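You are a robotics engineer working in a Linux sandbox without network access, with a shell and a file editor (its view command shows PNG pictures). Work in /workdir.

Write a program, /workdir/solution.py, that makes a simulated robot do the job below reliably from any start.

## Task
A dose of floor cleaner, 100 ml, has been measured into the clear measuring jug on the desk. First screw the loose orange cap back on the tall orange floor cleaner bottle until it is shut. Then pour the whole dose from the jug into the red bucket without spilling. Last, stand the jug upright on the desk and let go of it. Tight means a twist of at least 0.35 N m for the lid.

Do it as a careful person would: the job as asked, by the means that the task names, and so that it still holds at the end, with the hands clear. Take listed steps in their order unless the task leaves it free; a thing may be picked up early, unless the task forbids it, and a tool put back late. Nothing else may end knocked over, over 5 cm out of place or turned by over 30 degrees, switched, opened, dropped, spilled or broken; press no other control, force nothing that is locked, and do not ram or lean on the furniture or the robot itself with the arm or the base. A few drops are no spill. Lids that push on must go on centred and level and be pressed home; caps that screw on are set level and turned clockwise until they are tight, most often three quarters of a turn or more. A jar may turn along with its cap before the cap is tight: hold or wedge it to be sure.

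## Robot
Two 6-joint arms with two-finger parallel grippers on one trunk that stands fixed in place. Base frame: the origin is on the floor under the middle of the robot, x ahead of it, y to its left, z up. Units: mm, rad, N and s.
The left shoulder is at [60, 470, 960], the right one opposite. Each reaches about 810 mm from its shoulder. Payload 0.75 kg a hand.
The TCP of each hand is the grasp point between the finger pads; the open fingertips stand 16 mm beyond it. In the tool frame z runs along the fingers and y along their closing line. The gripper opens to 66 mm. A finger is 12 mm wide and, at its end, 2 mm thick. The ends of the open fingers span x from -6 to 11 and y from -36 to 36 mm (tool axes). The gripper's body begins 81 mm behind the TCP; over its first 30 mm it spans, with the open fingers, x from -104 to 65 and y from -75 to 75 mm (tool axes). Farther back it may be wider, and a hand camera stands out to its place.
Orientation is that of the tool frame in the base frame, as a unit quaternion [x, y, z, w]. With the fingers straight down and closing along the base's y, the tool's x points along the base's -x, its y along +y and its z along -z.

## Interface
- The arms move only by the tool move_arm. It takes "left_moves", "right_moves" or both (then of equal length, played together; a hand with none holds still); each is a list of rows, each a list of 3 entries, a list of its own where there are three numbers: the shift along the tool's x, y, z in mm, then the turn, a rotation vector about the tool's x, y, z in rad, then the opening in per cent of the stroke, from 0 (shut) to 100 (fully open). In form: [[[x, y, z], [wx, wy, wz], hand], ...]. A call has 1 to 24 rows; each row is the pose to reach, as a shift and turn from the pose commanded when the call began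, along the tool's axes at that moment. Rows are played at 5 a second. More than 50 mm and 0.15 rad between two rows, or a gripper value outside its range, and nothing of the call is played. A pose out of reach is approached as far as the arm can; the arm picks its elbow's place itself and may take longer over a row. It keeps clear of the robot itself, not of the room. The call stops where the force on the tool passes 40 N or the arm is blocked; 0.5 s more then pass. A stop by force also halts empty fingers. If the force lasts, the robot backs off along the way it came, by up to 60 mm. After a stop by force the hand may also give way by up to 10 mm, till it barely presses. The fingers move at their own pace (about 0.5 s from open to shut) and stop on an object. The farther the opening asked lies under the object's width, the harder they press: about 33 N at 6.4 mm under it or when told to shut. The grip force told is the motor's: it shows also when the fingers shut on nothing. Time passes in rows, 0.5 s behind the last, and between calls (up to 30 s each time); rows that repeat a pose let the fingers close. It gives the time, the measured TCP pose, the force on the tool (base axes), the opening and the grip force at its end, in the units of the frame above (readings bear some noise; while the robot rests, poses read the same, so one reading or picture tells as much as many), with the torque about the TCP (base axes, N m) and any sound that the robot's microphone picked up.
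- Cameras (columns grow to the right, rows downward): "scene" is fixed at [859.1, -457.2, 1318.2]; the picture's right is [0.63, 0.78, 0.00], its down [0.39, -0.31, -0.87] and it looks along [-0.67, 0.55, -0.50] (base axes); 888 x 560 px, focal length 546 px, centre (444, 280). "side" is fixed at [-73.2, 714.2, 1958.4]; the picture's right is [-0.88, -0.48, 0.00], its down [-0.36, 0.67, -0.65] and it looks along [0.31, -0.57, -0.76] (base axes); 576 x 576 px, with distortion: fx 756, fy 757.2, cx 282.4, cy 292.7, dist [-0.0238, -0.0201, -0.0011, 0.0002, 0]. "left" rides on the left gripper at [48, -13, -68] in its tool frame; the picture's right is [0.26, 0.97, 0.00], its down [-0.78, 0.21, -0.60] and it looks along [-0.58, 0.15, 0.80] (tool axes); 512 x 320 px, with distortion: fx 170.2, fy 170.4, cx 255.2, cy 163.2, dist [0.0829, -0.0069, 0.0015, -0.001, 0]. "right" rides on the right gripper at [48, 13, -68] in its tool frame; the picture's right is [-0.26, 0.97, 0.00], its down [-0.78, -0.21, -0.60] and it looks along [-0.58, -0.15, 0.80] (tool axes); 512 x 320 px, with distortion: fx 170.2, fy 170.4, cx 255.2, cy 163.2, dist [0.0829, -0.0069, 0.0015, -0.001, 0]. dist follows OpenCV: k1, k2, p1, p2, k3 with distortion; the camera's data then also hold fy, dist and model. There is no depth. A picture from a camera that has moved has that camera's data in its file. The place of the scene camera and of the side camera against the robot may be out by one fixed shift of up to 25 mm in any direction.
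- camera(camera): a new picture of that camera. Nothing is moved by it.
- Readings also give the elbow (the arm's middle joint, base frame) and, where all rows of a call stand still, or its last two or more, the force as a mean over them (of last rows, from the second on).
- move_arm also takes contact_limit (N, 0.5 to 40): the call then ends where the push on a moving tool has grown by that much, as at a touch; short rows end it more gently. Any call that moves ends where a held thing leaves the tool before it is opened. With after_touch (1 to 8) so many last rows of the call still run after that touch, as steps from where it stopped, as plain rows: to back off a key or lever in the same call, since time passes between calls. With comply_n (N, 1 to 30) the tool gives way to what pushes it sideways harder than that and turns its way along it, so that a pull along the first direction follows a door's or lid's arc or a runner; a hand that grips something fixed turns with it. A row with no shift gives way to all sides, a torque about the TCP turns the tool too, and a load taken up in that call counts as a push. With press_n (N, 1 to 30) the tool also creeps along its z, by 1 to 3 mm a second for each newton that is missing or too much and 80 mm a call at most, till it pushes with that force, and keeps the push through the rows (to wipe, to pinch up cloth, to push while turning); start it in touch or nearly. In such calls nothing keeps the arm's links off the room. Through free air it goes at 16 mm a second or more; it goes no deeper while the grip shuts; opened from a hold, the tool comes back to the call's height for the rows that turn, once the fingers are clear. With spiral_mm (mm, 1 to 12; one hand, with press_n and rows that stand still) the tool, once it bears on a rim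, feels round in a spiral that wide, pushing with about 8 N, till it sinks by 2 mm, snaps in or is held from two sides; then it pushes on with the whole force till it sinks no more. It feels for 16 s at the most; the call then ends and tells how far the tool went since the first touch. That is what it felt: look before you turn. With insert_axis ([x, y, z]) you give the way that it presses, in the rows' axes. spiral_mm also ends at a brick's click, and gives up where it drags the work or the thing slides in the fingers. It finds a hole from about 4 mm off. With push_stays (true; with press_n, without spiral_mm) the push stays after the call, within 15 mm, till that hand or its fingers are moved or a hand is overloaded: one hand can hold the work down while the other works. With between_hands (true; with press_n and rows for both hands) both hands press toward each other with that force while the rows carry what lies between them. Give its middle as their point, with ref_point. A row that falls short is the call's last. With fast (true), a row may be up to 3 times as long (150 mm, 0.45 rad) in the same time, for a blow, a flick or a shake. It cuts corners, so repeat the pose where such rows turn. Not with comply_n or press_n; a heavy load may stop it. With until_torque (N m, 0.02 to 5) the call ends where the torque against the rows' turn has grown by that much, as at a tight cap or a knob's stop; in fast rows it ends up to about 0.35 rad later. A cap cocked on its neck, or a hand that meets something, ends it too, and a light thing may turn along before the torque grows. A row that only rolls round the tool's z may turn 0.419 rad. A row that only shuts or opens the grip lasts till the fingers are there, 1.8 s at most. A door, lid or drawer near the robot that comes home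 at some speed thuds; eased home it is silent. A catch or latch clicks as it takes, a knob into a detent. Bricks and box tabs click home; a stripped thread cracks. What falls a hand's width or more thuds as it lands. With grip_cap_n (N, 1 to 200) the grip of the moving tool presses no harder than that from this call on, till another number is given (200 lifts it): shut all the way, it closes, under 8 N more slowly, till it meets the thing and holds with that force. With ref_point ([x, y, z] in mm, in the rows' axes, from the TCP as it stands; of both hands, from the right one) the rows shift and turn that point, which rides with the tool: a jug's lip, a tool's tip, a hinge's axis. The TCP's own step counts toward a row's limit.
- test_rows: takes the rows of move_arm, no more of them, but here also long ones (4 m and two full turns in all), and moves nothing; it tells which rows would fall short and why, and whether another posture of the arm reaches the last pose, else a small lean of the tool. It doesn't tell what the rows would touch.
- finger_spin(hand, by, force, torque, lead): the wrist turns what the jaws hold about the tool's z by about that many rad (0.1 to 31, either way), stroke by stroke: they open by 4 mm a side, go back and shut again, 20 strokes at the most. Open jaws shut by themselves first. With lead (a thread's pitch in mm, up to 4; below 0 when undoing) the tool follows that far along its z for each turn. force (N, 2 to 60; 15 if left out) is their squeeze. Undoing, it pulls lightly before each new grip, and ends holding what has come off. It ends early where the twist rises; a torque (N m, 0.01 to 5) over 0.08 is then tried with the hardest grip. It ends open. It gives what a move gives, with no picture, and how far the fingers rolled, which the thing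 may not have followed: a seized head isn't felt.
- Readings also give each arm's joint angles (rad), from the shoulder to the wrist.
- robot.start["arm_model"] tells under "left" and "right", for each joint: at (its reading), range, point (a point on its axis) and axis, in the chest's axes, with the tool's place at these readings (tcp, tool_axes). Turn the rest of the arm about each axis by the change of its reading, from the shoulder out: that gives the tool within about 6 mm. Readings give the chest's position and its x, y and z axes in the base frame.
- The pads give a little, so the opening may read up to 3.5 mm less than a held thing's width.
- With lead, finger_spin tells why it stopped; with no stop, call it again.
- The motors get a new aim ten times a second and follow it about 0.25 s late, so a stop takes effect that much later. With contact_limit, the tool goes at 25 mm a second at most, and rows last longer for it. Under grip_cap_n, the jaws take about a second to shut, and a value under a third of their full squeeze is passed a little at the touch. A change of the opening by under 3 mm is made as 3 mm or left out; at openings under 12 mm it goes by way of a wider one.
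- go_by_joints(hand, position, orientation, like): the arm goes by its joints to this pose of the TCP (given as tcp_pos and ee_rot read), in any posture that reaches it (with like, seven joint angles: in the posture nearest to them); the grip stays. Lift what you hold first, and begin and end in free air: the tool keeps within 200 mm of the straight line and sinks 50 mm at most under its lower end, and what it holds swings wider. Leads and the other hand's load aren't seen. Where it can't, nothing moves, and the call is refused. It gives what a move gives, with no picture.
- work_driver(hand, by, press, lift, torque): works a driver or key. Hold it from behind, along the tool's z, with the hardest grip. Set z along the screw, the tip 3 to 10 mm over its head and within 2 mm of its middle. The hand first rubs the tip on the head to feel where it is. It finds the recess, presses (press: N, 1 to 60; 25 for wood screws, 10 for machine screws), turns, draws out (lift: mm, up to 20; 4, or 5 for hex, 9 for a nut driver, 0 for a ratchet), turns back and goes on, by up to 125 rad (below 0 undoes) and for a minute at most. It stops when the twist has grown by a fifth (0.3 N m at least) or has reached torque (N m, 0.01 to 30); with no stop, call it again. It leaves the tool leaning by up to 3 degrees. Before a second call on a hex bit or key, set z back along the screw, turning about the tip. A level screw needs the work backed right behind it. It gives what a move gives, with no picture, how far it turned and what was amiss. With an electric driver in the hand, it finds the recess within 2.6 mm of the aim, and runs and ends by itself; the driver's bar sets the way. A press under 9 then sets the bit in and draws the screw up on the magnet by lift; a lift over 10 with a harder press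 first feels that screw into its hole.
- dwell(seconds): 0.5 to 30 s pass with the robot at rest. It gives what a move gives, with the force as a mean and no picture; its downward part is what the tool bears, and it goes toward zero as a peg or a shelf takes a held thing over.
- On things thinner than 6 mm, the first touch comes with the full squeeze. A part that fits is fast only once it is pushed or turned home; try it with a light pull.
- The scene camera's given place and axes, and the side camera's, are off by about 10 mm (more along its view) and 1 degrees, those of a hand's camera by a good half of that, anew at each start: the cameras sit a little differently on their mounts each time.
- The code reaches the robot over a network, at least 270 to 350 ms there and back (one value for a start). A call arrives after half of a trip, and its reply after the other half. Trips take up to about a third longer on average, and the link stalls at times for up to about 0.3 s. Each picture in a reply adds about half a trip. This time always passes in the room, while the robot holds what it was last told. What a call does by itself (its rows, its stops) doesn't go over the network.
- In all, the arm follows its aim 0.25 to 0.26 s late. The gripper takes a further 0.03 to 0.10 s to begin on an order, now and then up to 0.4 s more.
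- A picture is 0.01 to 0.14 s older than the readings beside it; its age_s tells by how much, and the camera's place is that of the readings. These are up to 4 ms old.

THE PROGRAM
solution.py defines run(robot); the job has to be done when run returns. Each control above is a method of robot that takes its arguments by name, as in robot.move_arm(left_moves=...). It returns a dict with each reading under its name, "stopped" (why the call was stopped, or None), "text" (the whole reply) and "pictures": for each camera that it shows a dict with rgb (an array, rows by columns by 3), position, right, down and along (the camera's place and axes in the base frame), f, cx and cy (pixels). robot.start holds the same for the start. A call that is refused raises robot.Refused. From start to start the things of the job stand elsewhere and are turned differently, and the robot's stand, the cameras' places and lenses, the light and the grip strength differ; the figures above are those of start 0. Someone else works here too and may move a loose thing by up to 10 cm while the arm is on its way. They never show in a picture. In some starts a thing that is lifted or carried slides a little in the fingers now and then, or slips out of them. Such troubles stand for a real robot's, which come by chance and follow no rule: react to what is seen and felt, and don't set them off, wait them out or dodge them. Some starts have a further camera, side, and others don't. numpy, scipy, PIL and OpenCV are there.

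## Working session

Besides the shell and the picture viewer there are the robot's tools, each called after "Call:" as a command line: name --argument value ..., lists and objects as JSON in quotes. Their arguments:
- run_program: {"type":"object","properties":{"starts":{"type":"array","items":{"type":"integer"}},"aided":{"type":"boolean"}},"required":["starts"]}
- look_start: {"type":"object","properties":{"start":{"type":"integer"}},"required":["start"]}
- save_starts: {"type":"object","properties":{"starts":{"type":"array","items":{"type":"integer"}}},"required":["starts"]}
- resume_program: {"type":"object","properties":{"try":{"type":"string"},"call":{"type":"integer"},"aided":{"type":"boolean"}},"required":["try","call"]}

Start 0 reads:
t: 0.0
left_tcp_pos: [300.9, 470.0, 1197.4]
left_ee_rot: [0.0, 1.0, 0.0, -0.004]
left_force: [0.2, -0.2, -0.5]
left_wrist_torque: [0.0, -0.04, 0.02]
left_gripper_width: 66.0
left_grip_force: 0.1
left_joint angles: [0.0, -0.283, 0.0, 1.396, 0.0, 2.037, -0.002]
left_elbow: [33.0, 469.9, 1265.0]
right_tcp_pos: [253.4, -141.3, 1201.8]
right_ee_rot: [-0.001, 1.0, -0.004, -0.003]
right_force: [0.1, 1.2, -0.2]
right_wrist_torque: [-0.02, -0.01, 0.0]
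right_gripper_width: 66.0
right_grip_force: 0.1
right_joint angles: [1.038, 0.257, 0.0, 0.726, 0.0, 2.169, 1.037]
right_elbow: [127.9, -355.0, 1235.1]
chest position: [0.1, -0.0, 960.1]
chest axes: [[1.0, 0.0, 0.0], [0.0, 1.0, 0.0], [0.0, 0.0, 1.0]]
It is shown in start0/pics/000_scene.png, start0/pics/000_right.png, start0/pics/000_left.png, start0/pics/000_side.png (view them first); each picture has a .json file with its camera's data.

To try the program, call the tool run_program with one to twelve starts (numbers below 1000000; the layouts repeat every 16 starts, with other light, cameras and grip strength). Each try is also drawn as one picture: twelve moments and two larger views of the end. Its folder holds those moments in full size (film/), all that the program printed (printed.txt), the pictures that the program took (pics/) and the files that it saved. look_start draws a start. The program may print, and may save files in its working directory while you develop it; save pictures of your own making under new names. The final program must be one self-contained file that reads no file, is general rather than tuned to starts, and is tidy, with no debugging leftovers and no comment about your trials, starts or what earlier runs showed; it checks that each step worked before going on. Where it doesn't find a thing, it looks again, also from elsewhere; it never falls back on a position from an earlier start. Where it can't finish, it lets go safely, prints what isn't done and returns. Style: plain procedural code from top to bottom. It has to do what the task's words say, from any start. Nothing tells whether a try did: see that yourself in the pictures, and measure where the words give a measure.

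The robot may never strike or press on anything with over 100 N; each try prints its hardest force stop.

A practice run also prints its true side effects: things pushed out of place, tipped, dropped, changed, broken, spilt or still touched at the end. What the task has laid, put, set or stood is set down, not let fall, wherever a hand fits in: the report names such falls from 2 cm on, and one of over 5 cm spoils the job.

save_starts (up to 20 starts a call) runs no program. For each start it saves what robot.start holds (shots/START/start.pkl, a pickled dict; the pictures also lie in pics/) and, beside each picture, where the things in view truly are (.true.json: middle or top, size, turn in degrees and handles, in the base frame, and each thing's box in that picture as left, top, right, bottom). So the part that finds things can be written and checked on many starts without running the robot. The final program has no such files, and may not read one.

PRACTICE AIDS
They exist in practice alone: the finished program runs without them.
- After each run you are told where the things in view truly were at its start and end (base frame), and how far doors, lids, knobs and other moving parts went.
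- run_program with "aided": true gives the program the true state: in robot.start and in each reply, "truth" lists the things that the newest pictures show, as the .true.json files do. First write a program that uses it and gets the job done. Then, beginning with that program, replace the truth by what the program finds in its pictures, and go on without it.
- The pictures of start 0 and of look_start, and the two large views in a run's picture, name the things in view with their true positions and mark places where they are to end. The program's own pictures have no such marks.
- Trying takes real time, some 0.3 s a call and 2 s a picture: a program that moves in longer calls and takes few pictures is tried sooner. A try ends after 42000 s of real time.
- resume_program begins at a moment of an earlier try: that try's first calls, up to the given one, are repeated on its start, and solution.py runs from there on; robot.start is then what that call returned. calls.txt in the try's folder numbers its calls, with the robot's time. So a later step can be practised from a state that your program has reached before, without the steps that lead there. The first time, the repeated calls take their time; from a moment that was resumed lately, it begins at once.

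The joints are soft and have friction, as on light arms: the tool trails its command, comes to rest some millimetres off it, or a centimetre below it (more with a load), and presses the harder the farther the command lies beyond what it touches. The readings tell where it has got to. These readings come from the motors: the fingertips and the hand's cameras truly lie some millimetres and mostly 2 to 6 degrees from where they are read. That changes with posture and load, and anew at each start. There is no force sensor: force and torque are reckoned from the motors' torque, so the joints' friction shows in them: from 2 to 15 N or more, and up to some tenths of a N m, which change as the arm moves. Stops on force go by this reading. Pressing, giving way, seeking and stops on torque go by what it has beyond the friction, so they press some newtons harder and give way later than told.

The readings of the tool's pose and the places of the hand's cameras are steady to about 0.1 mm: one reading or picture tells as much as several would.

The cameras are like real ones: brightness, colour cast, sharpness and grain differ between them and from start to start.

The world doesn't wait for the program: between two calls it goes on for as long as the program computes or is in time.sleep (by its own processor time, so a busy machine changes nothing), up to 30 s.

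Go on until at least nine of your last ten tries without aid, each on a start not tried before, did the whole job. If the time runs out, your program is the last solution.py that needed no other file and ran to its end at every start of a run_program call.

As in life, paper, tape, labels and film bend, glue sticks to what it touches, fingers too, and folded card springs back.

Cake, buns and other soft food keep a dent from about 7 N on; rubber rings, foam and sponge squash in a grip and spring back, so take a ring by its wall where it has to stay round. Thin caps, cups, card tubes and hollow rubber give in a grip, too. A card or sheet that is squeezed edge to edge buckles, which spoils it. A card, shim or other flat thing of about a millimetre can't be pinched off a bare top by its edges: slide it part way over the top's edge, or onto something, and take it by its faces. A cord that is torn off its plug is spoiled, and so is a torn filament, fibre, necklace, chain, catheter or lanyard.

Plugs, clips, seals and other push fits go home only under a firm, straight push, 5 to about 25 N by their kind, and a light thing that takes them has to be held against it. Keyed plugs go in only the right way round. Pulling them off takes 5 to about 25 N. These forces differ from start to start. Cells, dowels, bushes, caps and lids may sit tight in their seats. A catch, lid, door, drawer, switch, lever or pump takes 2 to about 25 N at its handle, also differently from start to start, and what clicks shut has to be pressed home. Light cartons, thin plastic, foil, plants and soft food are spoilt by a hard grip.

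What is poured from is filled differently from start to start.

```bash
cd /workdir; ls -laR . | head -60; for f in start0/pics/*.json; do echo $f; cat $f; echo; done; nproc; free -g; python3 -V
```

```text
.:
total 16
drwxr-xr-x  4 agent agent 4096 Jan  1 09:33 .
drwxr-xr-x 22 root  root  4096 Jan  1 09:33 ..
drwxr-xr-x  2 agent agent 4096 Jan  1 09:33 pics
drwxr-xr-x  3 agent agent 4096 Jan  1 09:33 start0

./pics:
total 8
drwxr-xr-x 2 agent agent 4096 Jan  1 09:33 .
drwxr-xr-x 4 agent agent 4096 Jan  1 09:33 ..

./start0:
total 12
drwxr-xr-x 3 agent agent 4096 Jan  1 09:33 .
drwxr-xr-x 4 agent agent 4096 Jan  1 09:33 ..
drwxr-xr-x 2 agent agent 4096 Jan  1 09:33 pics

./start0/pics:
total 1816
drwxr-xr-x 2 agent agent   4096 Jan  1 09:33 .
drwxr-xr-x 3 agent agent   4096 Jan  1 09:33 ..
-rw-r--r-- 1 agent agent    274 Jan  1  1970 000_left.json
-rw-r--r-- 1 agent agent 259531 Jan  1  1970 000_left.png
-rw-r--r-- 1 agent agent    277 Jan  1  1970 000_right.json
-rw-r--r-- 1 agent agent 237883 Jan  1  1970 000_right.png
-rw-r--r-- 1 agent agent    195 Jan  1  1970 000_scene.json
-rw-r--r-- 1 agent agent 838286 Jan  1  1970 000_scene.png
-rw-r--r-- 1 agent agent    277 Jan  1  1970 000_side.json
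-rw-r--r-- 1 agent agent 487505 Jan  1  1970 000_side.png
start0/pics/000_left.json
{"position": [253.8, 457.8, 1266.0], "right": [-0.2552, 0.9669, 0.0018], "down": [0.7801, 0.2048, 0.5912], "along": [0.5712, 0.1523, -0.8065], "f": 170.2, "cx": 255.2, "cy": 163.2, "fy": 170.4, "dist": [0.0829, -0.0069, 0.0015, -0.001, 0], "model": "radial", "age_s": 0.045}
start0/pics/000_right.json
{"position": [206.2, -128.2, 1269.9], "right": [0.2552, 0.9669, -0.0096], "down": [0.7783, -0.1996, 0.5954], "along": [0.5738, -0.1594, -0.8034], "f": 170.2, "cx": 255.2, "cy": 163.2, "fy": 170.4, "dist": [0.0829, -0.0069, 0.0015, -0.001, 0], "model": "radial", "age_s": 0.045}
start0/pics/000_scene.json
{"position": [859.1, -457.2, 1318.2], "right": [0.6287, 0.7776, 0.0], "down": [0.3872, -0.3131, -0.8672], "along": [-0.6743, 0.5452, -0.498], "f": 546.5, "cx": 444.0, "cy": 280.0, "age_s": 0.099}
start0/pics/000_side.json
{"position": [-73.2, 714.2, 1958.4], "right": [-0.8771, -0.4802, 0.0], "down": [-0.3646, 0.6659, -0.6509], "along": [0.3126, -0.5709, -0.7592], "f": 756.0, "cx": 282.4, "cy": 292.7, "fy": 757.2, "dist": [-0.0238, -0.0201, -0.0011, 0.0002, 0], "model": "radial", "age_s": 0.049}
2
               total        used        free      shared  buff/cache   available
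Mem:               3           0           3           0           0           3
Swap:              0           0           0
Python 3.13.15
```

View /workdir/start0/pics/000_scene.png

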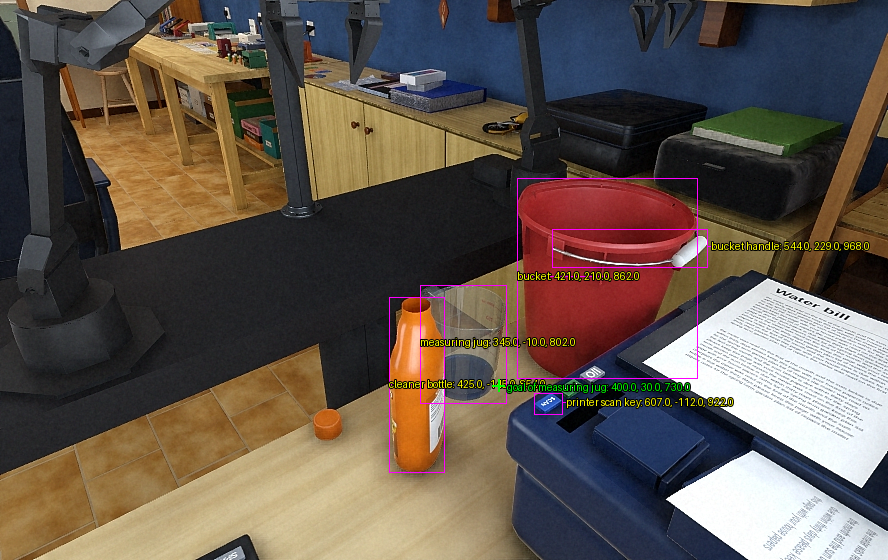

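View /workdir/start0/pics/000_right.png

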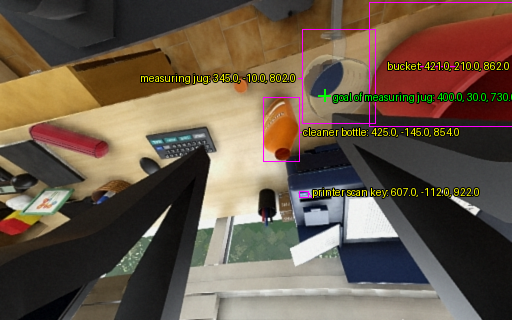

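View /workdir/start0/pics/000_left.png

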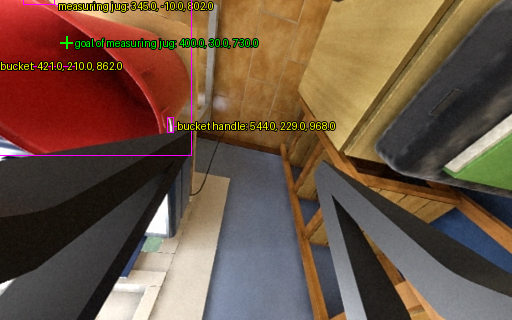

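View /workdir/start0/pics/000_side.png

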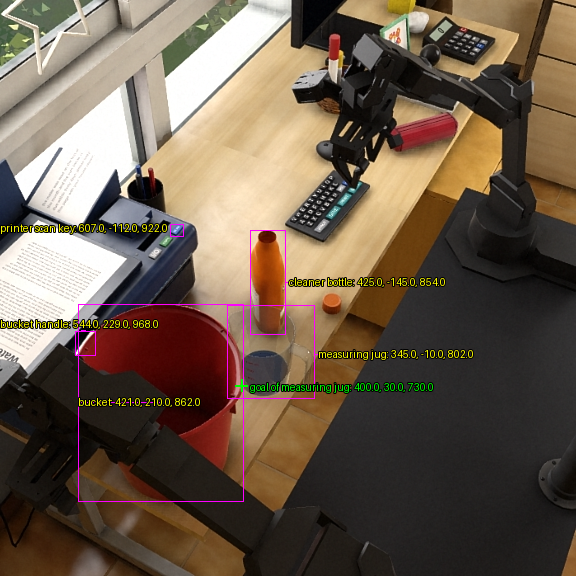

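Call:
save_starts --starts '[0,1,2,3,4,5,6,7,8,9,10,11,12,13,14,15]'

```text
shots/0: start.pkl, pics/000_scene.true.json, pics/000_right.true.json, pics/000_left.true.json, pics/000_side.true.json
shots/1: start.pkl, pics/000_scene.true.json, pics/000_right.true.json, pics/000_left.true.json, pics/000_side.true.json
shots/2: start.pkl, pics/000_scene.true.json, pics/000_right.true.json, pics/000_left.true.json, pics/000_side.true.json
shots/3: start.pkl, pics/000_scene.true.json, pics/000_right.true.json, pics/000_left.true.json, pics/000_side.true.json
shots/4: start.pkl, pics/000_scene.true.json, pics/000_right.true.json, pics/000_left.true.json, pics/000_side.true.json
shots/5: start.pkl, pics/000_scene.true.json, pics/000_right.true.json, pics/000_left.true.json, pics/000_side.true.json
shots/6: start.pkl, pics/000_scene.true.json, pics/000_right.true.json, pics/000_left.true.json, pics/000_side.true.json
shots/7: start.pkl, pics/000_scene.true.json, pics/000_right.true.json, pics/000_left.true.json, pics/000_side.true.json
shots/8: start.pkl, pics/000_scene.true.json, pics/000_right.true.json, pics/000_left.true.json, pics/000_side.true.json
shots/9: start.pkl, pics/000_scene.true.json, pics/000_right.true.json, pics/000_left.true.json, pics/000_side.true.json
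shots/10: start.pkl, pics/000_scene.true.json, pics/000_right.true.json, pics/000_left.true.json, pics/000_side.true.json
shots/11: start.pkl, pics/000_scene.true.json, pics/000_right.true.json, pics/000_left.true.json, pics/000_side.true.json
shots/12: start.pkl, pics/000_scene.true.json, pics/000_right.true.json, pics/000_left.true.json, pics/000_side.true.json
shots/13: start.pkl, pics/000_scene.true.json, pics/000_right.true.json, pics/000_left.true.json, pics/000_side.true.json
shots/14: start.pkl, pics/000_scene.true.json, pics/000_right.true.json, pics/000_left.true.json, pics/000_side.true.json
shots/15: start.pkl, pics/000_scene.true.json, pics/000_right.true.json, pics/000_left.true.json, pics/000_side.true.json
```

```bash
cd /workdir; ls -R shots/0; cat shots/0/pics/000_scene.true.json; echo; cat shots/0/pics/000_right.true.json; echo; python3 -c "
import pickle,pprint
d=pickle.load(open('shots/0/start.pkl','rb'))
for k,v in d.items():
    if k=='pictures':
        for c,p in v.items(): print(c,{a:(b if a!='rgb' else b.shape) for a,b in p.items()})
    else: print(k,':',v)
"; pip list 2>/dev/null
```

```text
shots/0:
pics
start.pkl

shots/0/pics:
000_left.json
000_left.png
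000_left.true.json
000_right.json
000_right.png
000_right.true.json
000_scene.json
000_scene.png
000_scene.true.json
000_side.json
000_side.png
000_side.true.json
{"time_s": 0.0, "things": [{"name": "cleaner bottle", "centre": [425.0, -145.0, 854.0], "size": [100.0, 62.0, 248.0], "yaw": -51.0, "tilt": 0, "foot_top_z": [730.0, 978.0], "box": [389, 297, 444, 472]}, {"name": "measuring jug", "centre": [345.0, -10.0, 802.0], "size": [173.0, 120.0, 145.0], "yaw": 180.0, "tilt": 0, "foot_top_z": [730.0, 875.0], "handles": [[265.0, -10.0, 810.0]], "box": [420, 285, 506, 403]}, {"name": "bucket", "centre": [421.0, 210.0, 862.0], "size": [260.0, 256.0, 265.0], "yaw": 99.0, "tilt": 0, "foot_top_z": [730.0, 995.0], "box": [517, 178, 697, 378]}, {"name": "office desk", "top": [400.0, 30.0, 730.0], "size": [480.0, 190.0], "yaw": -90.0}, {"name": "bucket handle", "centre": [544.0, 229.0, 968.0], "handles": [[555.0, 230.0, 968.0]], "moves": "turns", "axis": [-0.15, 0.99, 0.0], "pivot": [421.0, 210.0, 975.0], "now": 93.0, "shut_open": [93.0, -93.0], "box": [552, 229, 707, 267]}, {"name": "printer scan key", "centre": [607.0, -112.0, 922.0], "handles": [[607.0, -112.0, 925.0]], "moves": "slides", "axis": [0.0, 0.0, -1.0], "now": -0.0, "shut_open": [0.0, 2.0], "box": [534, 393, 562, 414]}]}
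{"time_s": 0.0, "things": [{"name": "cleaner bottle", "centre": [425.0, -145.0, 854.0], "size": [100.0, 62.0, 248.0], "yaw": -51.0, "tilt": 0, "foot_top_z": [730.0, 978.0], "box": [263, 97, 299, 161]}, {"name": "measuring jug", "centre": [345.0, -10.0, 802.0], "size": [173.0, 120.0, 145.0], "yaw": 180.0, "tilt": 0, "foot_top_z": [730.0, 875.0], "handles": [[265.0, -10.0, 810.0]], "box": [302, 29, 375, 123]}, {"name": "bucket", "centre": [421.0, 210.0, 862.0], "size": [260.0, 256.0, 265.0], "yaw": 99.0, "tilt": 0, "foot_top_z": [730.0, 995.0], "box": [369, 2, 543, 126]}, {"name": "office desk", "top": [400.0, 30.0, 730.0], "size": [480.0, 190.0], "yaw": -90.0}, {"name": "bucket handle", "centre": [544.0, 229.0, 968.0], "handles": [[555.0, 230.0, 968.0]], "moves": "turns", "axis": [-0.15, 0.99, 0.0], "pivot": [421.0, 210.0, 975.0], "now": 93.0, "shut_open": [93.0, -93.0]}, {"name": "printer scan key", "centre": [607.0, -112.0, 922.0], "handles": [[607.0, -112.0, 925.0]], "moves": "slides", "axis": [0.0, 0.0, -1.0], "now": -0.0, "shut_open": [0.0, 2.0], "box": [299, 191, 308, 197]}]}
stopped : None
text : t: 0.0
left_tcp_pos: [300.9, 470.0, 1197.4]
left_ee_rot: [0.0, 1.0, 0.0, -0.004]
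left_force: [0.2, -0.2, -0.5]
left_wrist_torque: [0.0, -0.04, 0.02]
left_gripper_width: 66.0
left_grip_force: 0.1
left_joint angles: [0.0, -0.283, 0.0, 1.396, 0.0, 2.037, -0.002]
left_elbow: [33.0, 469.9, 1265.0]
right_tcp_pos: [253.4, -141.3, 1201.8]
right_ee_rot: [-0.001, 1.0, -0.004, -0.003]
right_force: [0.1, 1.2, -0.2]
right_wrist_torque: [-0.02, -0.01, 0.0]
right_gripper_width: 66.0
right_grip_force: 0.1
right_joint angles: [1.038, 0.257, 0.0, 0.726, 0.0, 2.169, 1.037]
right_elbow: [127.9, -355.0, 1235.1]
chest position: [0.1, -0.0, 960.1]
chest axes: [[1.0, 0.0, 0.0], [0.0, 1.0, 0.0], [0.0, 0.0, 1.0]]
t : 0.0
left_tcp_pos : [300.9, 470.0, 1197.4]
left_ee_rot : [0.0, 1.0, 0.0, -0.004]
left_force : [0.2, -0.2, -0.5]
left_wrist_torque : [0.0, -0.04, 0.02]
left_gripper_width : 66.0
left_grip_force : 0.1
left_joint angles : [0.0, -0.283, 0.0, 1.396, 0.0, 2.037, -0.002]
left_elbow : [33.0, 469.9, 1265.0]
right_tcp_pos : [253.4, -141.3, 1201.8]
right_ee_rot : [-0.001, 1.0, -0.004, -0.003]
right_force : [0.1, 1.2, -0.2]
right_wrist_torque : [-0.02, -0.01, 0.0]
right_gripper_width : 66.0
right_grip_force : 0.1
right_joint angles : [1.038, 0.257, 0.0, 0.726, 0.0, 2.169, 1.037]
right_elbow : [127.9, -355.0, 1235.1]
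chest position : [0.1, -0.0, 960.1]
chest axes : [[1.0, 0.0, 0.0], [0.0, 1.0, 0.0], [0.0, 0.0, 1.0]]
scene {'position': array([ 859.1, -457.2, 1318.2]), 'right': array([0.6287, 0.7776, 0.    ]), 'down': array([ 0.3872, -0.3131, -0.8672]), 'along': array([-0.6743,  0.5452, -0.498 ]), 'f': 546.5, 'cx': 444.0, 'cy': 280.0, 'age_s': 0.099, 'rgb': (560, 888, 3)}
right {'position': array([ 206.2, -128.2, 1269.9]), 'right': array([ 0.2552,  0.9669, -0.0096]), 'down': array([ 0.7783, -0.1996,  0.5954]), 'along': array([ 0.5738, -0.1594, -0.8034]), 'f': 170.2, 'cx': 255.2, 'cy': 163.2, 'fy': 170.4, 'dist': array([ 0.0829, -0.0069,  0.0015, -0.001 ,  0.    ]), 'model': 'radial', 'age_s': 0.045, 'rgb': (320, 512, 3)}
left {'position': array([ 253.8,  457.8, 1266. ]), 'right': array([-0.2552,  0.9669,  0.0018]), 'down': array([0.7801, 0.2048, 0.5912]), 'along': array([ 0.5712,  0.1523, -0.8065]), 'f': 170.2, 'cx': 255.2, 'cy': 163.2, 'fy': 170.4, 'dist': array([ 0.0829, -0.0069,  0.0015, -0.001 ,  0.    ]), 'model': 'radial', 'age_s': 0.045, 'rgb': (320, 512, 3)}
side {'position': array([ -73.2,  714.2, 1958.4]), 'right': array([-0.8771, -0.4802,  0.    ]), 'down': array([-0.3646,  0.6659, -0.6509]), 'along': array([ 0.3126, -0.5709, -0.7592]), 'f': 756.0, 'cx': 282.4, 'cy': 292.7, 'fy': 757.2, 'dist': array([-0.0238, -0.0201, -0.0011,  0.0002,  0.    ]), 'model': 'radial', 'age_s': 0.049, 'rgb': (576, 576, 3)}
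arm_model : {'left': {'at': [-0.00087, -0.28309, 0.0, 1.39626, 0.00017, 2.03715, -0.00175], 'range': [[-3.05433, 3.05433], [-1.81514, 1.22173], [0.0, 0.0], [0.03491, 3.10669], [-3.05433, 3.05433], [-1.8326, 2.19911], [-3.05433, 3.05433]], 'point': [[60.0, 470.0, -48.0], [60.0, 470.0, 0.0], [60.0, 470.0, 0.0], [33.4, 470.0, 304.7], [212.8, 470.1, 393.1], [302.5, 470.2, 437.2], [301.6, 470.2, 332.5]], 'axis': [[0.0, 0.0, -1.0], [-0.0009, 1.0, 0.0], [0.0, 0.0, 0.0], [-0.0009, 1.0, 0.0], [-0.8971, -0.0008, -0.4418], [-0.0008, 1.0, -0.0002], [0.0087, 0.0002, 1.0]], 'slides': [False, False, False, False, False, False, False], 'tcp': [300.9, 470.2, 237.5], 'tool_axes': [[-1.0, 0.0001, 0.0079], [0.0001, 1.0, -0.0002], [-0.0079, -0.0002, -1.0]]}, 'right': {'at': [1.03882, 0.25674, 0.0, 0.72553, 0.00035, 2.16997, 1.03655], 'range': [[-3.05433, 3.05433], [-1.81514, 1.22173], [0.0, 0.0], [0.03491, 3.10669], [-3.05433, 3.05433], [-1.8326, 2.19911], [-3.05433, 3.05433]], 'point': [[60.0, -470.0, -48.1], [60.0, -470.0, 0.0], [60.0, -470.0, 0.0], [127.9, -354.7, 275.0], [212.2, -211.3, 386.0], [254.4, -139.6, 441.6], [253.8, -140.6, 336.8]], 'axis': [[0.0, 0.0, 1.0], [-0.8618, 0.5072, 0.0], [0.0, 0.0, 0.0], [-0.8618, 0.5072, 0.0], [0.4219, 0.7169, 0.5551], [-0.8619, 0.507, 0.0003], [-0.0057, -0.0091, -0.9999]], 'slides': [False, False, False, False, False, False, False], 'tcp': [253.4, -141.4, 241.8], 'tool_axes': [[-1.0, -0.0017, 0.0049], [-0.0017, 1.0, -0.009], [-0.0049, -0.0091, -0.9999]]}}
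```

```bash
cd /workdir; python3 -c "
import pickle,json,numpy as np
for s in range(16):
    d=pickle.load(open(f'shots/{s}/start.pkl','rb'))
    print('==',s,d['left_tcp_pos'],d['right_tcp_pos'],d['chest position'],list(d['pictures']), d['pictures']['scene']['position'],d['pictures']['scene']['f'], d['pictures']['side']['position'] if 'side' in d['pictures'] else None)
    print('   sh', d['arm_model']['left']['point'][1], d['arm_model']['right']['point'][1])
    seen=set()
    for c in d['pictures']:
        t=json.load(open(f'shots/{s}/pics/000_{c}.true.json'))
        for x in t['things']:
            if x['name'] in seen: continue
            seen.add(x['name'])
            print('   ',x['name'],x.get('centre',x.get('top')),x.get('size'),x.get('yaw'),x.get('handles'),x.get('foot_top_z'),x.get('now'))
"
mkdir -p dev; python3 -c "
import cv2,numpy as np
for k in range(4):
    ims=[cv2.imread(f'/workdir/shots/{s}/pics/000_scene.png') for s in range(4*k,4*k+4)]
    cv2.imwrite(f'/workdir/dev/scene{k}.png',np.vstack([np.hstack(ims[:2]),np.hstack(ims[2:])]))
"; python3 -c "
import cv2,scipy,numpy,PIL;print(cv2.__version__,scipy.__version__,numpy.__version__,PIL.__version__)"; python3 -c "import matplotlib"; python3 -c "import torch"; python3 -c "import mujoco"; which gcc g++ cc
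```

```text
== 0 [300.9, 470.0, 1197.4] [253.4, -141.3, 1201.8] [0.1, -0.0, 960.1] ['scene', 'right', 'left', 'side'] [ 859.1 -457.2 1318.2] 546.5 [ -73.2  714.2 1958.4]
   sh [60.0, 470.0, 0.0] [60.0, -470.0, 0.0]
    cleaner bottle [425.0, -145.0, 854.0] [100.0, 62.0, 248.0] -51.0 None [730.0, 978.0] None
    measuring jug [345.0, -10.0, 802.0] [173.0, 120.0, 145.0] 180.0 [[265.0, -10.0, 810.0]] [730.0, 875.0] None
    bucket [421.0, 210.0, 862.0] [260.0, 256.0, 265.0] 99.0 None [730.0, 995.0] None
    office desk [400.0, 30.0, 730.0] [480.0, 190.0] -90.0 None None None
    bucket handle [544.0, 229.0, 968.0] None None [[555.0, 230.0, 968.0]] None 93.0
    printer scan key [607.0, -112.0, 922.0] None None [[607.0, -112.0, 925.0]] None -0.0
== 1 [252.0, 144.2, 1202.4] [300.6, -470.4, 1158.2] [-0.1, 0.1, 959.9] ['scene', 'right', 'left', 'side'] [ 530.1  -48.  1823.5] 684.7 [ 752.4 -578.8 1507. ]
   sh [60.0, 470.0, 0.0] [60.0, -470.0, 0.0]
    cleaner bottle [357.0, -79.0, 854.0] [100.0, 62.0, 248.0] 162.0 None [730.0, 978.0] None
    measuring jug [345.0, 40.0, 802.0] [173.0, 120.0, 145.0] 180.0 [[265.0, 40.0, 810.0]] [730.0, 875.0] None
    bucket [414.0, 252.0, 862.0] [260.0, 256.0, 265.0] -179.0 None [730.0, 995.0] None
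    office desk [400.0, 80.0, 730.0] [480.0, 190.0] -90.0 None None None
    bucket handle [411.0, 376.0, 968.0] None None [[411.0, 388.0, 968.0]] None 93.0
    keyboard print key [431.0, -474.0, 746.0] None None [[431.0, -474.0, 749.0]] None -0.0
    keyboard mail key [428.0, -526.0, 746.0] None None [[428.0, -526.0, 749.0]] None -0.0
    keyboard save key [435.0, -422.0, 746.0] None None [[435.0, -422.0, 749.0]] None -0.0
    keyboard m key [457.0, -477.0, 746.0] None None [[457.0, -477.0, 749.0]] None -0.0
    keyboard n key [458.0, -458.0, 746.0] None None [[458.0, -458.0, 749.0]] None -0.0
    keyboard back key [455.0, -506.0, 746.0] None None [[455.0, -506.0, 749.0]] None -0.0
    keyboard b key [460.0, -439.0, 746.0] None None [[460.0, -439.0, 749.0]] None -0.0
    keyboard enter key [453.0, -534.0, 746.0] None None [[453.0, -534.0, 749.0]] None -0.0
    keyboard v key [461.0, -420.0, 746.0] None None [[461.0, -420.0, 749.0]] None -0.0
    keyboard space key [438.0, -370.0, 746.0] None None [[438.0, -370.0, 749.0]] None -0.0
    keyboard c key [462.0, -401.0, 746.0] None None [[462.0, -401.0, 749.0]] None -0.0
== 2 [300.4, 470.5, 1158.4] [300.4, -469.9, 1158.3] [-0.2, 0.1, 960.0] ['scene', 'right', 'left', 'side'] [ 557.7 -144.7 2217.7] 769.3 [ -92.7  510.6 1593.8]
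   sh [60.0, 470.0, 0.0] [60.0, -470.0, 0.0]
    cleaner bottle [465.0, -48.0, 854.0] [100.0, 62.0, 248.0] 180.0 None [730.0, 978.0] None
    measuring jug [429.0, 66.0, 802.0] [173.0, 120.0, 145.0] 4.0 [[509.0, 72.0, 810.0]] [730.0, 875.0] None
    bucket [450.0, 290.0, 862.0] [260.0, 256.0, 265.0] -90.0 None [730.0, 995.0] None
    office desk [450.0, 130.0, 730.0] [480.0, 190.0] -90.0 None None None
    bucket handle [326.0, 290.0, 968.0] None None [[314.0, 290.0, 968.0]] None 93.0
    keyboard mail key [478.0, -476.0, 746.0] None None [[478.0, -476.0, 749.0]] None -0.0
== 3 [255.8, 137.2, 1202.0] [300.4, -470.2, 1158.5] [-0.1, 0.1, 960.2] ['scene', 'right', 'left', 'side'] [ 363.9 -120.7 1849.3] 715.5 [ 832.2  525.2 1397.1]
   sh [60.0, 470.0, 0.0] [60.0, -470.0, 0.0]
    cleaner bottle [430.0, -118.0, 854.0] [100.0, 62.0, 248.0] 137.0 None [730.0, 978.0] None
    measuring jug [386.0, 38.0, 802.0] [173.0, 120.0, 145.0] -176.0 [[306.0, 33.0, 810.0]] [730.0, 875.0] None
    bucket [412.0, 258.0, 862.0] [260.0, 256.0, 265.0] -88.0 None [730.0, 995.0] None
    office desk [400.0, 80.0, 730.0] [480.0, 190.0] -90.0 None None None
    bucket handle [288.0, 254.0, 968.0] None None [[276.0, 254.0, 968.0]] None 93.0
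    keyboard print key [431.0, -474.0, 746.0] None None [[431.0, -474.0, 749.0]] None -0.0
    keyboard mail key [428.0, -526.0, 746.0] None None [[428.0, -526.0, 749.0]] None -0.0
    keyboard save key [435.0, -422.0, 746.0] None None [[435.0, -422.0, 749.0]] None -0.0
    keyboard m key [457.0, -477.0, 746.0] None None [[457.0, -477.0, 749.0]] None -0.0
    keyboard n key [458.0, -458.0, 746.0] None None [[458.0, -458.0, 749.0]] None -0.0
    keyboard back key [455.0, -506.0, 746.0] None None [[455.0, -506.0, 749.0]] None -0.0
    keyboard b key [460.0, -439.0, 746.0] None None [[460.0, -439.0, 749.0]] None -0.0
    keyboard enter key [453.0, -534.0, 746.0] None None [[453.0, -534.0, 749.0]] None -0.0
    keyboard v key [461.0, -420.0, 746.0] None None [[461.0, -420.0, 749.0]] None -0.0
    keyboard space key [438.0, -370.0, 746.0] None None [[438.0, -370.0, 749.0]] None -0.0
    keyboard c key [462.0, -401.0, 746.0] None None [[462.0, -401.0, 749.0]] None -0.0
== 4 [300.3, 470.2, 1158.3] [300.4, -470.5, 1158.7] [0.0, -0.1, 959.8] ['scene', 'right', 'left', 'side'] [ 102.8  -88.9 1854.4] 678.2 [ 840.6 -827.  1800.9]
   sh [60.0, 470.0, 0.0] [60.0, -470.0, 0.0]
    cleaner bottle [487.0, -86.0, 854.0] [100.0, 62.0, 248.0] -52.0 None [730.0, 978.0] None
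    measuring jug [395.0, 90.0, 802.0] [173.0, 120.0, 145.0] 180.0 [[315.0, 90.0, 810.0]] [730.0, 875.0] None
    bucket [450.0, 290.0, 862.0] [260.0, 256.0, 265.0] -90.0 None [730.0, 995.0] None
    office desk [450.0, 130.0, 730.0] [480.0, 190.0] -90.0 None None None
    bucket handle [326.0, 290.0, 968.0] None None [[314.0, 290.0, 968.0]] None 93.0
    keyboard mail key [478.0, -476.0, 746.0] None None [[478.0, -476.0, 749.0]] None -0.0
== 5 [300.2, 469.4, 1158.1] [300.5, -470.6, 1158.0] [-0.1, -0.1, 959.9] ['scene', 'right', 'left', 'side'] [ 468.8 -155.3 1866.1] 769.3 [ 728.1  678.7 1433.2]
   sh [60.0, 470.0, 0.0] [60.0, -470.0, 0.0]
    cleaner bottle [423.0, -118.0, 854.0] [100.0, 62.0, 248.0] -34.0 None [730.0, 978.0] None
    measuring jug [471.0, 32.0, 802.0] [173.0, 120.0, 145.0] -7.0 [[550.0, 23.0, 810.0]] [730.0, 875.0] None
    bucket [398.0, 248.0, 862.0] [260.0, 256.0, 265.0] -179.0 None [730.0, 995.0] None
    office desk [400.0, 80.0, 730.0] [480.0, 190.0] -90.0 None None None
    bucket handle [396.0, 372.0, 968.0] None None [[396.0, 384.0, 968.0]] None 93.0
    keyboard print key [431.0, -474.0, 746.0] None None [[431.0, -474.0, 749.0]] None -0.0
    keyboard mail key [428.0, -526.0, 746.0] None None [[428.0, -526.0, 749.0]] None -0.0
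    keyboard save key [435.0, -422.0, 746.0] None None [[435.0, -422.0, 749.0]] None -0.0
    keyboard m key [457.0, -477.0, 746.0] None None [[457.0, -477.0, 749.0]] None -0.0
    keyboard n key [458.0, -458.0, 746.0] None None [[458.0, -458.0, 749.0]] None -0.0
    keyboard back key [455.0, -506.0, 746.0] None None [[455.0, -506.0, 749.0]] None -0.0
    keyboard b key [460.0, -439.0, 746.0] None None [[460.0, -439.0, 749.0]] None -0.0
    keyboard enter key [453.0, -534.0, 746.0] None None [[453.0, -534.0, 749.0]] None -0.0
    keyboard v key [461.0, -420.0, 746.0] None None [[461.0, -420.0, 749.0]] None -0.0
    keyboard space key [438.0, -370.0, 746.0] None None [[438.0, -370.0, 749.0]] None -0.0
    keyboard c key [462.0, -401.0, 746.0] None None [[462.0, -401.0, 749.0]] None -0.0
== 6 [300.4, 470.7, 1158.3] [300.5, -470.1, 1158.3] [-0.1, 0.1, 960.0] ['scene', 'right', 'left', 'side'] [ 507.6 -166.8 1843.7] 769.3 [  20.6  524.4 1687.7]
   sh [60.0, 470.0, 0.0] [60.0, -470.0, 0.0]
    cleaner bottle [424.0, -141.0, 854.0] [100.0, 62.0, 248.0] -47.0 None [730.0, 978.0] None
    measuring jug [302.0, -101.0, 802.0] [173.0, 120.0, 145.0] -180.0 [[222.0, -102.0, 810.0]] [730.0, 875.0] None
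    bucket [372.0, 221.0, 862.0] [260.0, 256.0, 265.0] 180.0 None [730.0, 995.0] None
    office desk [350.0, 30.0, 730.0] [480.0, 190.0] -90.0 None None None
    bucket handle [373.0, 345.0, 968.0] None None [[373.0, 357.0, 968.0]] None 93.0
    keyboard save key [385.0, -472.0, 746.0] None None [[385.0, -472.0, 749.0]] None -0.0
    keyboard print key [381.0, -524.0, 746.0] None None [[381.0, -524.0, 749.0]] None -0.0
    keyboard space key [388.0, -420.0, 746.0] None None [[388.0, -420.0, 749.0]] None -0.0
    keyboard v key [411.0, -470.0, 746.0] None None [[411.0, -470.0, 749.0]] None -0.0
    keyboard b key [410.0, -489.0, 746.0] None None [[410.0, -489.0, 749.0]] None -0.0
    keyboard c key [412.0, -451.0, 746.0] None None [[412.0, -451.0, 749.0]] None -0.0
    keyboard n key [408.0, -508.0, 746.0] None None [[408.0, -508.0, 749.0]] None -0.0
    keyboard x key [414.0, -432.0, 746.0] None None [[414.0, -432.0, 749.0]] None -0.0
    keyboard m key [407.0, -527.0, 746.0] None None [[407.0, -527.0, 749.0]] None -0.0
    keyboard z key [415.0, -413.0, 746.0] None None [[415.0, -413.0, 749.0]] None -0.0
    keyboard g key [429.0, -486.0, 746.0] None None [[429.0, -486.0, 749.0]] None -0.0
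== 7 [249.9, 147.6, 1201.6] [300.6, -470.2, 1158.1] [0.0, 0.1, 959.9] ['scene', 'right', 'left', 'side'] [ 419.7 -119.1 1854.4] 745.2 [ 670.   487.6 1605.6]
   sh [60.0, 470.0, 0.0] [60.0, -470.0, 0.0]
    cleaner bottle [442.0, -78.0, 854.0] [100.0, 62.0, 248.0] -29.0 None [730.0, 978.0] None
    measuring jug [379.0, 69.0, 802.0] [173.0, 120.0, 145.0] 9.0 [[459.0, 81.0, 810.0]] [730.0, 875.0] None
    bucket [400.0, 290.0, 862.0] [260.0, 256.0, 265.0] -90.0 None [730.0, 995.0] None
    office desk [400.0, 130.0, 730.0] [480.0, 190.0] -90.0 None None None
    bucket handle [276.0, 290.0, 968.0] None None [[264.0, 290.0, 968.0]] None 93.0
    keyboard mail key [428.0, -476.0, 746.0] None None [[428.0, -476.0, 749.0]] None -0.0
    keyboard print key [431.0, -424.0, 746.0] None None [[431.0, -424.0, 749.0]] None -0.0
    keyboard enter key [453.0, -484.0, 746.0] None None [[453.0, -484.0, 749.0]] None -0.0
    keyboard back key [455.0, -456.0, 746.0] None None [[455.0, -456.0, 749.0]] None -0.0
    keyboard m key [457.0, -427.0, 746.0] None None [[457.0, -427.0, 749.0]] None -0.0
    keyboard save key [435.0, -372.0, 746.0] None None [[435.0, -372.0, 749.0]] None -0.0
    keyboard n key [458.0, -408.0, 746.0] None None [[458.0, -408.0, 749.0]] None -0.0
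    keyboard l key [474.0, -462.0, 746.0] None None [[474.0, -462.0, 749.0]] None -0.0
    keyboard k key [475.0, -443.0, 746.0] None None [[475.0, -443.0, 749.0]] None -0.0
    keyboard b key [460.0, -389.0, 746.0] None None [[460.0, -389.0, 749.0]] None -0.0
== 8 [290.3, 204.0, 1202.1] [300.4, -469.8, 1158.4] [-0.1, 0.2, 960.1] ['scene', 'right', 'left', 'side'] [ 513.7  -64.4 1860.1] 644.1 [ 739.5  629.1 1971.7]
   sh [60.0, 470.0, 0.0] [60.0, -470.0, 0.0]
    cleaner bottle [438.0, -85.0, 854.0] [100.0, 62.0, 248.0] -111.0 None [730.0, 978.0] None
    measuring jug [345.0, 90.0, 802.0] [173.0, 120.0, 145.0] 180.0 [[265.0, 90.0, 810.0]] [730.0, 875.0] None
    bucket [396.0, 310.0, 862.0] [260.0, 256.0, 265.0] -97.0 None [730.0, 995.0] None
    office desk [400.0, 130.0, 730.0] [480.0, 190.0] -90.0 None None None
    bucket handle [273.0, 325.0, 968.0] None None [[261.0, 326.0, 968.0]] None 93.0
    keyboard mail key [428.0, -476.0, 746.0] None None [[428.0, -476.0, 749.0]] None -0.0
    keyboard print key [431.0, -424.0, 746.0] None None [[431.0, -424.0, 749.0]] None -0.0
    keyboard enter key [453.0, -484.0, 746.0] None None [[453.0, -484.0, 749.0]] None -0.0
    keyboard back key [455.0, -456.0, 746.0] None None [[455.0, -456.0, 749.0]] None -0.0
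    keyboard m key [457.0, -427.0, 746.0] None None [[457.0, -427.0, 749.0]] None -0.0
    printer power key [607.0, 60.0, 922.0] None None [[607.0, 60.0, 925.0]] None -0.0
    keyboard save key [435.0, -372.0, 746.0] None None [[435.0, -372.0, 749.0]] None -0.0
    keyboard n key [458.0, -408.0, 746.0] None None [[458.0, -408.0, 749.0]] None -0.0
    keyboard l key [474.0, -462.0, 746.0] None None [[474.0, -462.0, 749.0]] None -0.0
    keyboard k key [475.0, -443.0, 746.0] None None [[475.0, -443.0, 749.0]] None -0.0
    keyboard b key [460.0, -389.0, 746.0] None None [[460.0, -389.0, 749.0]] None -0.0
== 9 [300.4, 469.8, 1157.9] [296.3, -194.1, 1202.0] [0.0, -0.0, 960.0] ['scene', 'right', 'left', 'side'] [-147.4  149.5 2112.2] 769.3 [-145.4  891.2 1790.3]
   sh [60.0, 470.0, 0.0] [60.0, -470.0, 0.0]
    cleaner bottle [351.0, -219.0, 854.0] [100.0, 62.0, 248.0] 68.0 None [730.0, 978.0] None
    measuring jug [302.0, -31.0, 802.0] [173.0, 120.0, 145.0] 173.0 [[222.0, -22.0, 810.0]] [730.0, 875.0] None
    bucket [350.0, 190.0, 862.0] [260.0, 256.0, 265.0] -90.0 None [730.0, 995.0] None
    office desk [350.0, 30.0, 730.0] [480.0, 190.0] -90.0 None None None
    bucket handle [226.0, 190.0, 968.0] None None [[214.0, 190.0, 968.0]] None 93.0
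    printer scan key [557.0, -112.0, 922.0] None None [[557.0, -112.0, 925.0]] None -0.0
    printer copy key [557.0, -76.0, 922.0] None None [[557.0, -76.0, 925.0]] None -0.0
    printer power key [557.0, -40.0, 922.0] None None [[557.0, -40.0, 925.0]] None -0.0
== 10 [300.7, 470.6, 1158.0] [300.4, -470.6, 1158.1] [-0.0, -0.1, 959.9] ['scene', 'right', 'left', 'side'] [ 372.5 -304.1 1836.6] 590.4 [-259.6  488.  1509.4]
   sh [60.0, 470.0, 0.0] [60.0, -470.0, 0.0]
    cleaner bottle [446.0, -123.0, 854.0] [100.0, 62.0, 248.0] -101.0 None [730.0, 978.0] None
    measuring jug [345.0, 40.0, 802.0] [173.0, 120.0, 145.0] 180.0 [[265.0, 40.0, 810.0]] [730.0, 875.0] None
    bucket [400.0, 240.0, 862.0] [260.0, 256.0, 265.0] -90.0 None [730.0, 995.0] None
    office desk [400.0, 80.0, 730.0] [480.0, 190.0] -90.0 None None None
    bucket handle [276.0, 240.0, 968.0] None None [[264.0, 240.0, 968.0]] None 93.0
    keyboard print key [431.0, -474.0, 746.0] None None [[431.0, -474.0, 749.0]] None -0.0
    keyboard mail key [428.0, -526.0, 746.0] None None [[428.0, -526.0, 749.0]] None -0.0
    keyboard save key [435.0, -422.0, 746.0] None None [[435.0, -422.0, 749.0]] None -0.0
    keyboard m key [457.0, -477.0, 746.0] None None [[457.0, -477.0, 749.0]] None -0.0
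    keyboard n key [458.0, -458.0, 746.0] None None [[458.0, -458.0, 749.0]] None -0.0
    keyboard back key [455.0, -506.0, 746.0] None None [[455.0, -506.0, 749.0]] None -0.0
    keyboard b key [460.0, -439.0, 746.0] None None [[460.0, -439.0, 749.0]] None -0.0
    keyboard enter key [453.0, -534.0, 746.0] None None [[453.0, -534.0, 749.0]] None -0.0
    keyboard v key [461.0, -420.0, 746.0] None None [[461.0, -420.0, 749.0]] None -0.0
    keyboard space key [438.0, -370.0, 746.0] None None [[438.0, -370.0, 749.0]] None -0.0
    keyboard c key [462.0, -401.0, 746.0] None None [[462.0, -401.0, 749.0]] None -0.0
== 11 [300.5, 469.6, 1157.8] [300.6, -470.1, 1158.2] [0.2, 0.0, 960.0] ['scene', 'right', 'left', 'side'] [ 379.1  -53.2 2239.3] 769.3 [ -75.4  568.7 1590.2]
   sh [60.0, 470.0, 0.0] [60.0, -470.0, 0.0]
    cleaner bottle [459.0, -130.0, 854.0] [100.0, 62.0, 248.0] 97.0 None [730.0, 978.0] None
    measuring jug [351.0, 1.0, 802.0] [173.0, 120.0, 145.0] 1.0 [[431.0, 2.0, 810.0]] [730.0, 875.0] None
    bucket [400.0, 240.0, 862.0] [260.0, 256.0, 265.0] -90.0 None [730.0, 995.0] None
    office desk [400.0, 80.0, 730.0] [480.0, 190.0] -90.0 None None None
    bucket handle [276.0, 240.0, 968.0] None None [[264.0, 240.0, 968.0]] None 93.0
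    keyboard print key [431.0, -474.0, 746.0] None None [[431.0, -474.0, 749.0]] None -0.0
    keyboard mail key [428.0, -526.0, 746.0] None None [[428.0, -526.0, 749.0]] None -0.0
    keyboard save key [435.0, -422.0, 746.0] None None [[435.0, -422.0, 749.0]] None -0.0
    keyboard m key [457.0, -477.0, 746.0] None None [[457.0, -477.0, 749.0]] None -0.0
    keyboard n key [458.0, -458.0, 746.0] None None [[458.0, -458.0, 749.0]] None -0.0
    keyboard back key [455.0, -506.0, 746.0] None None [[455.0, -506.0, 749.0]] None -0.0
    keyboard b key [460.0, -439.0, 746.0] None None [[460.0, -439.0, 749.0]] None -0.0
    keyboard enter key [453.0, -534.0, 746.0] None None [[453.0, -534.0, 749.0]] None -0.0
    keyboard v key [461.0, -420.0, 746.0] None None [[461.0, -420.0, 749.0]] None -0.0
    keyboard space key [438.0, -370.0, 746.0] None None [[438.0, -370.0, 749.0]] None -0.0
    keyboard c key [462.0, -401.0, 746.0] None None [[462.0, -401.0, 749.0]] None -0.0
== 12 [300.3, 469.6, 1157.8] [300.4, -469.6, 1157.9] [-0.2, 0.0, 960.1] ['scene', 'right', 'left', 'side'] [   2.   -48.2 1825.4] 584.7 [-224.3  529.2 1976.5]
   sh [60.0, 470.0, 0.0] [60.0, -470.0, 0.0]
    cleaner bottle [539.0, -165.0, 854.0] [100.0, 62.0, 248.0] 63.0 None [730.0, 978.0] None
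    measuring jug [395.0, 40.0, 802.0] [173.0, 120.0, 145.0] 180.0 [[315.0, 40.0, 810.0]] [730.0, 875.0] None
    bucket [450.0, 240.0, 862.0] [260.0, 256.0, 265.0] -90.0 None [730.0, 995.0] None
    office desk [450.0, 80.0, 730.0] [480.0, 190.0] -90.0 None None None
    bucket handle [326.0, 240.0, 968.0] None None [[314.0, 240.0, 968.0]] None 93.0
== 13 [300.1, 470.6, 1158.0] [257.9, -133.6, 1201.3] [0.1, 0.2, 960.2] ['scene', 'right', 'left', 'side'] [ 488.  -126.  2141.1] 769.3 [ 710.3  325.2 1670.3]
   sh [60.0, 470.0, 0.0] [60.0, -470.0, 0.0]
    cleaner bottle [386.0, -197.0, 854.0] [100.0, 62.0, 248.0] -141.0 None [730.0, 978.0] None
    measuring jug [295.0, -10.0, 802.0] [173.0, 120.0, 145.0] 180.0 [[215.0, -10.0, 810.0]] [730.0, 875.0] None
    bucket [340.0, 200.0, 862.0] [260.0, 256.0, 265.0] 5.0 None [730.0, 995.0] None
    office desk [350.0, 30.0, 730.0] [480.0, 190.0] -90.0 None None None
    bucket handle [350.0, 76.0, 968.0] None None [[351.0, 65.0, 968.0]] None 93.0
    printer scan key [557.0, -112.0, 922.0] None None [[557.0, -112.0, 925.0]] None -0.0
    printer copy key [557.0, -76.0, 922.0] None None [[557.0, -76.0, 925.0]] None -0.0
    printer power key [557.0, -40.0, 922.0] None None [[557.0, -40.0, 925.0]] None -0.0
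== 14 [299.7, 190.8, 1202.2] [300.5, -470.5, 1158.3] [-0.0, 0.0, 960.1] ['scene', 'right', 'left', 'side'] [ 427.   -73.9 2218.2] 769.3 [ 814.9  176.  1691.8]
   sh [60.0, 470.0, 0.0] [60.0, -470.0, 0.0]
    cleaner bottle [447.0, -66.0, 854.0] [100.0, 62.0, 248.0] 139.0 None [730.0, 978.0] None
    measuring jug [345.0, 90.0, 802.0] [173.0, 120.0, 145.0] 180.0 [[265.0, 90.0, 810.0]] [730.0, 875.0] None
    bucket [406.0, 298.0, 862.0] [260.0, 256.0, 265.0] -87.0 None [730.0, 995.0] None
    office desk [400.0, 130.0, 730.0] [480.0, 190.0] -90.0 None None None
    bucket handle [282.0, 292.0, 968.0] None None [[270.0, 292.0, 968.0]] None 93.0
    keyboard mail key [428.0, -476.0, 746.0] None None [[428.0, -476.0, 749.0]] None -0.0
    printer power key [607.0, 60.0, 922.0] None None [[607.0, 60.0, 925.0]] None -0.0
    keyboard print key [431.0, -424.0, 746.0] None None [[431.0, -424.0, 749.0]] None -0.0
    keyboard enter key [453.0, -484.0, 746.0] None None [[453.0, -484.0, 749.0]] None -0.0
    keyboard back key [455.0, -456.0, 746.0] None None [[455.0, -456.0, 749.0]] None -0.0
    keyboard m key [457.0, -427.0, 746.0] None None [[457.0, -427.0, 749.0]] None -0.0
    keyboard save key [435.0, -372.0, 746.0] None None [[435.0, -372.0, 749.0]] None -0.0
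    keyboard n key [458.0, -408.0, 746.0] None None [[458.0, -408.0, 749.0]] None -0.0
    printer copy key [607.0, 24.0, 922.0] None None [[607.0, 24.0, 925.0]] None -0.0
    keyboard l key [474.0, -462.0, 746.0] None None [[474.0, -462.0, 749.0]] None -0.0
    keyboard k key [475.0, -443.0, 746.0] None None [[475.0, -443.0, 749.0]] None -0.0
== 15 [300.2, 470.2, 1158.0] [300.2, -469.7, 1158.3] [-0.2, -0.1, 960.0] ['scene', 'right', 'left', 'side'] [ 335.  -168.6 1876.3] 711.4 [ 795.7  285.4 1691. ]
   sh [60.0, 470.0, 0.0] [60.0, -470.0, 0.0]
    cleaner bottle [413.0, -154.0, 854.0] [100.0, 62.0, 248.0] 56.0 None [730.0, 978.0] None
    measuring jug [345.0, 40.0, 802.0] [173.0, 120.0, 145.0] 180.0 [[265.0, 40.0, 810.0]] [730.0, 875.0] None
    bucket [400.0, 240.0, 862.0] [260.0, 256.0, 265.0] -90.0 None [730.0, 995.0] None
    office desk [400.0, 80.0, 730.0] [480.0, 190.0] -90.0 None None None
    bucket handle [276.0, 240.0, 968.0] None None [[264.0, 240.0, 968.0]] None 93.0
    keyboard print key [431.0, -474.0, 746.0] None None [[431.0, -474.0, 749.0]] None -0.0
    keyboard mail key [428.0, -526.0, 746.0] None None [[428.0, -526.0, 749.0]] None -0.0
    keyboard save key [435.0, -422.0, 746.0] None None [[435.0, -422.0, 749.0]] None -0.0
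    keyboard m key [457.0, -477.0, 746.0] None None [[457.0, -477.0, 749.0]] None -0.0
    keyboard n key [458.0, -458.0, 746.0] None None [[458.0, -458.0, 749.0]] None -0.0
    keyboard back key [455.0, -506.0, 746.0] None None [[455.0, -506.0, 749.0]] None -0.0
    keyboard b key [460.0, -439.0, 746.0] None None [[460.0, -439.0, 749.0]] None -0.0
    keyboard enter key [453.0, -534.0, 746.0] None None [[453.0, -534.0, 749.0]] None -0.0
    keyboard v key [461.0, -420.0, 746.0] None None [[461.0, -420.0, 749.0]] None -0.0
    keyboard space key [438.0, -370.0, 746.0] None None [[438.0, -370.0, 749.0]] None -0.0
    keyboard j key [476.0, -474.0, 746.0] None None [[476.0, -474.0, 749.0]] None -0.0
4.12.0 1.16.1 2.3.5 12.3.0Traceback (most recent call last):
  File "<string>", line 1, in <module>
    import matplotlib
ModuleNotFoundError: No module named 'matplotlib'
Traceback (most recent call last):
  File "<string>", line 1, in <module>
    import torch
ModuleNotFoundError: No module named 'torch'
which: no gcc in (/usr/local/sbin:/usr/local/bin:/usr/sbin:/usr/bin:/sbin:/bin)
which: no g++ in (/usr/local/sbin:/usr/local/bin:/usr/sbin:/usr/bin:/sbin:/bin)
which: no cc in (/usr/local/sbin:/usr/local/bin:/usr/sbin:/usr/bin:/sbin:/bin)
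```

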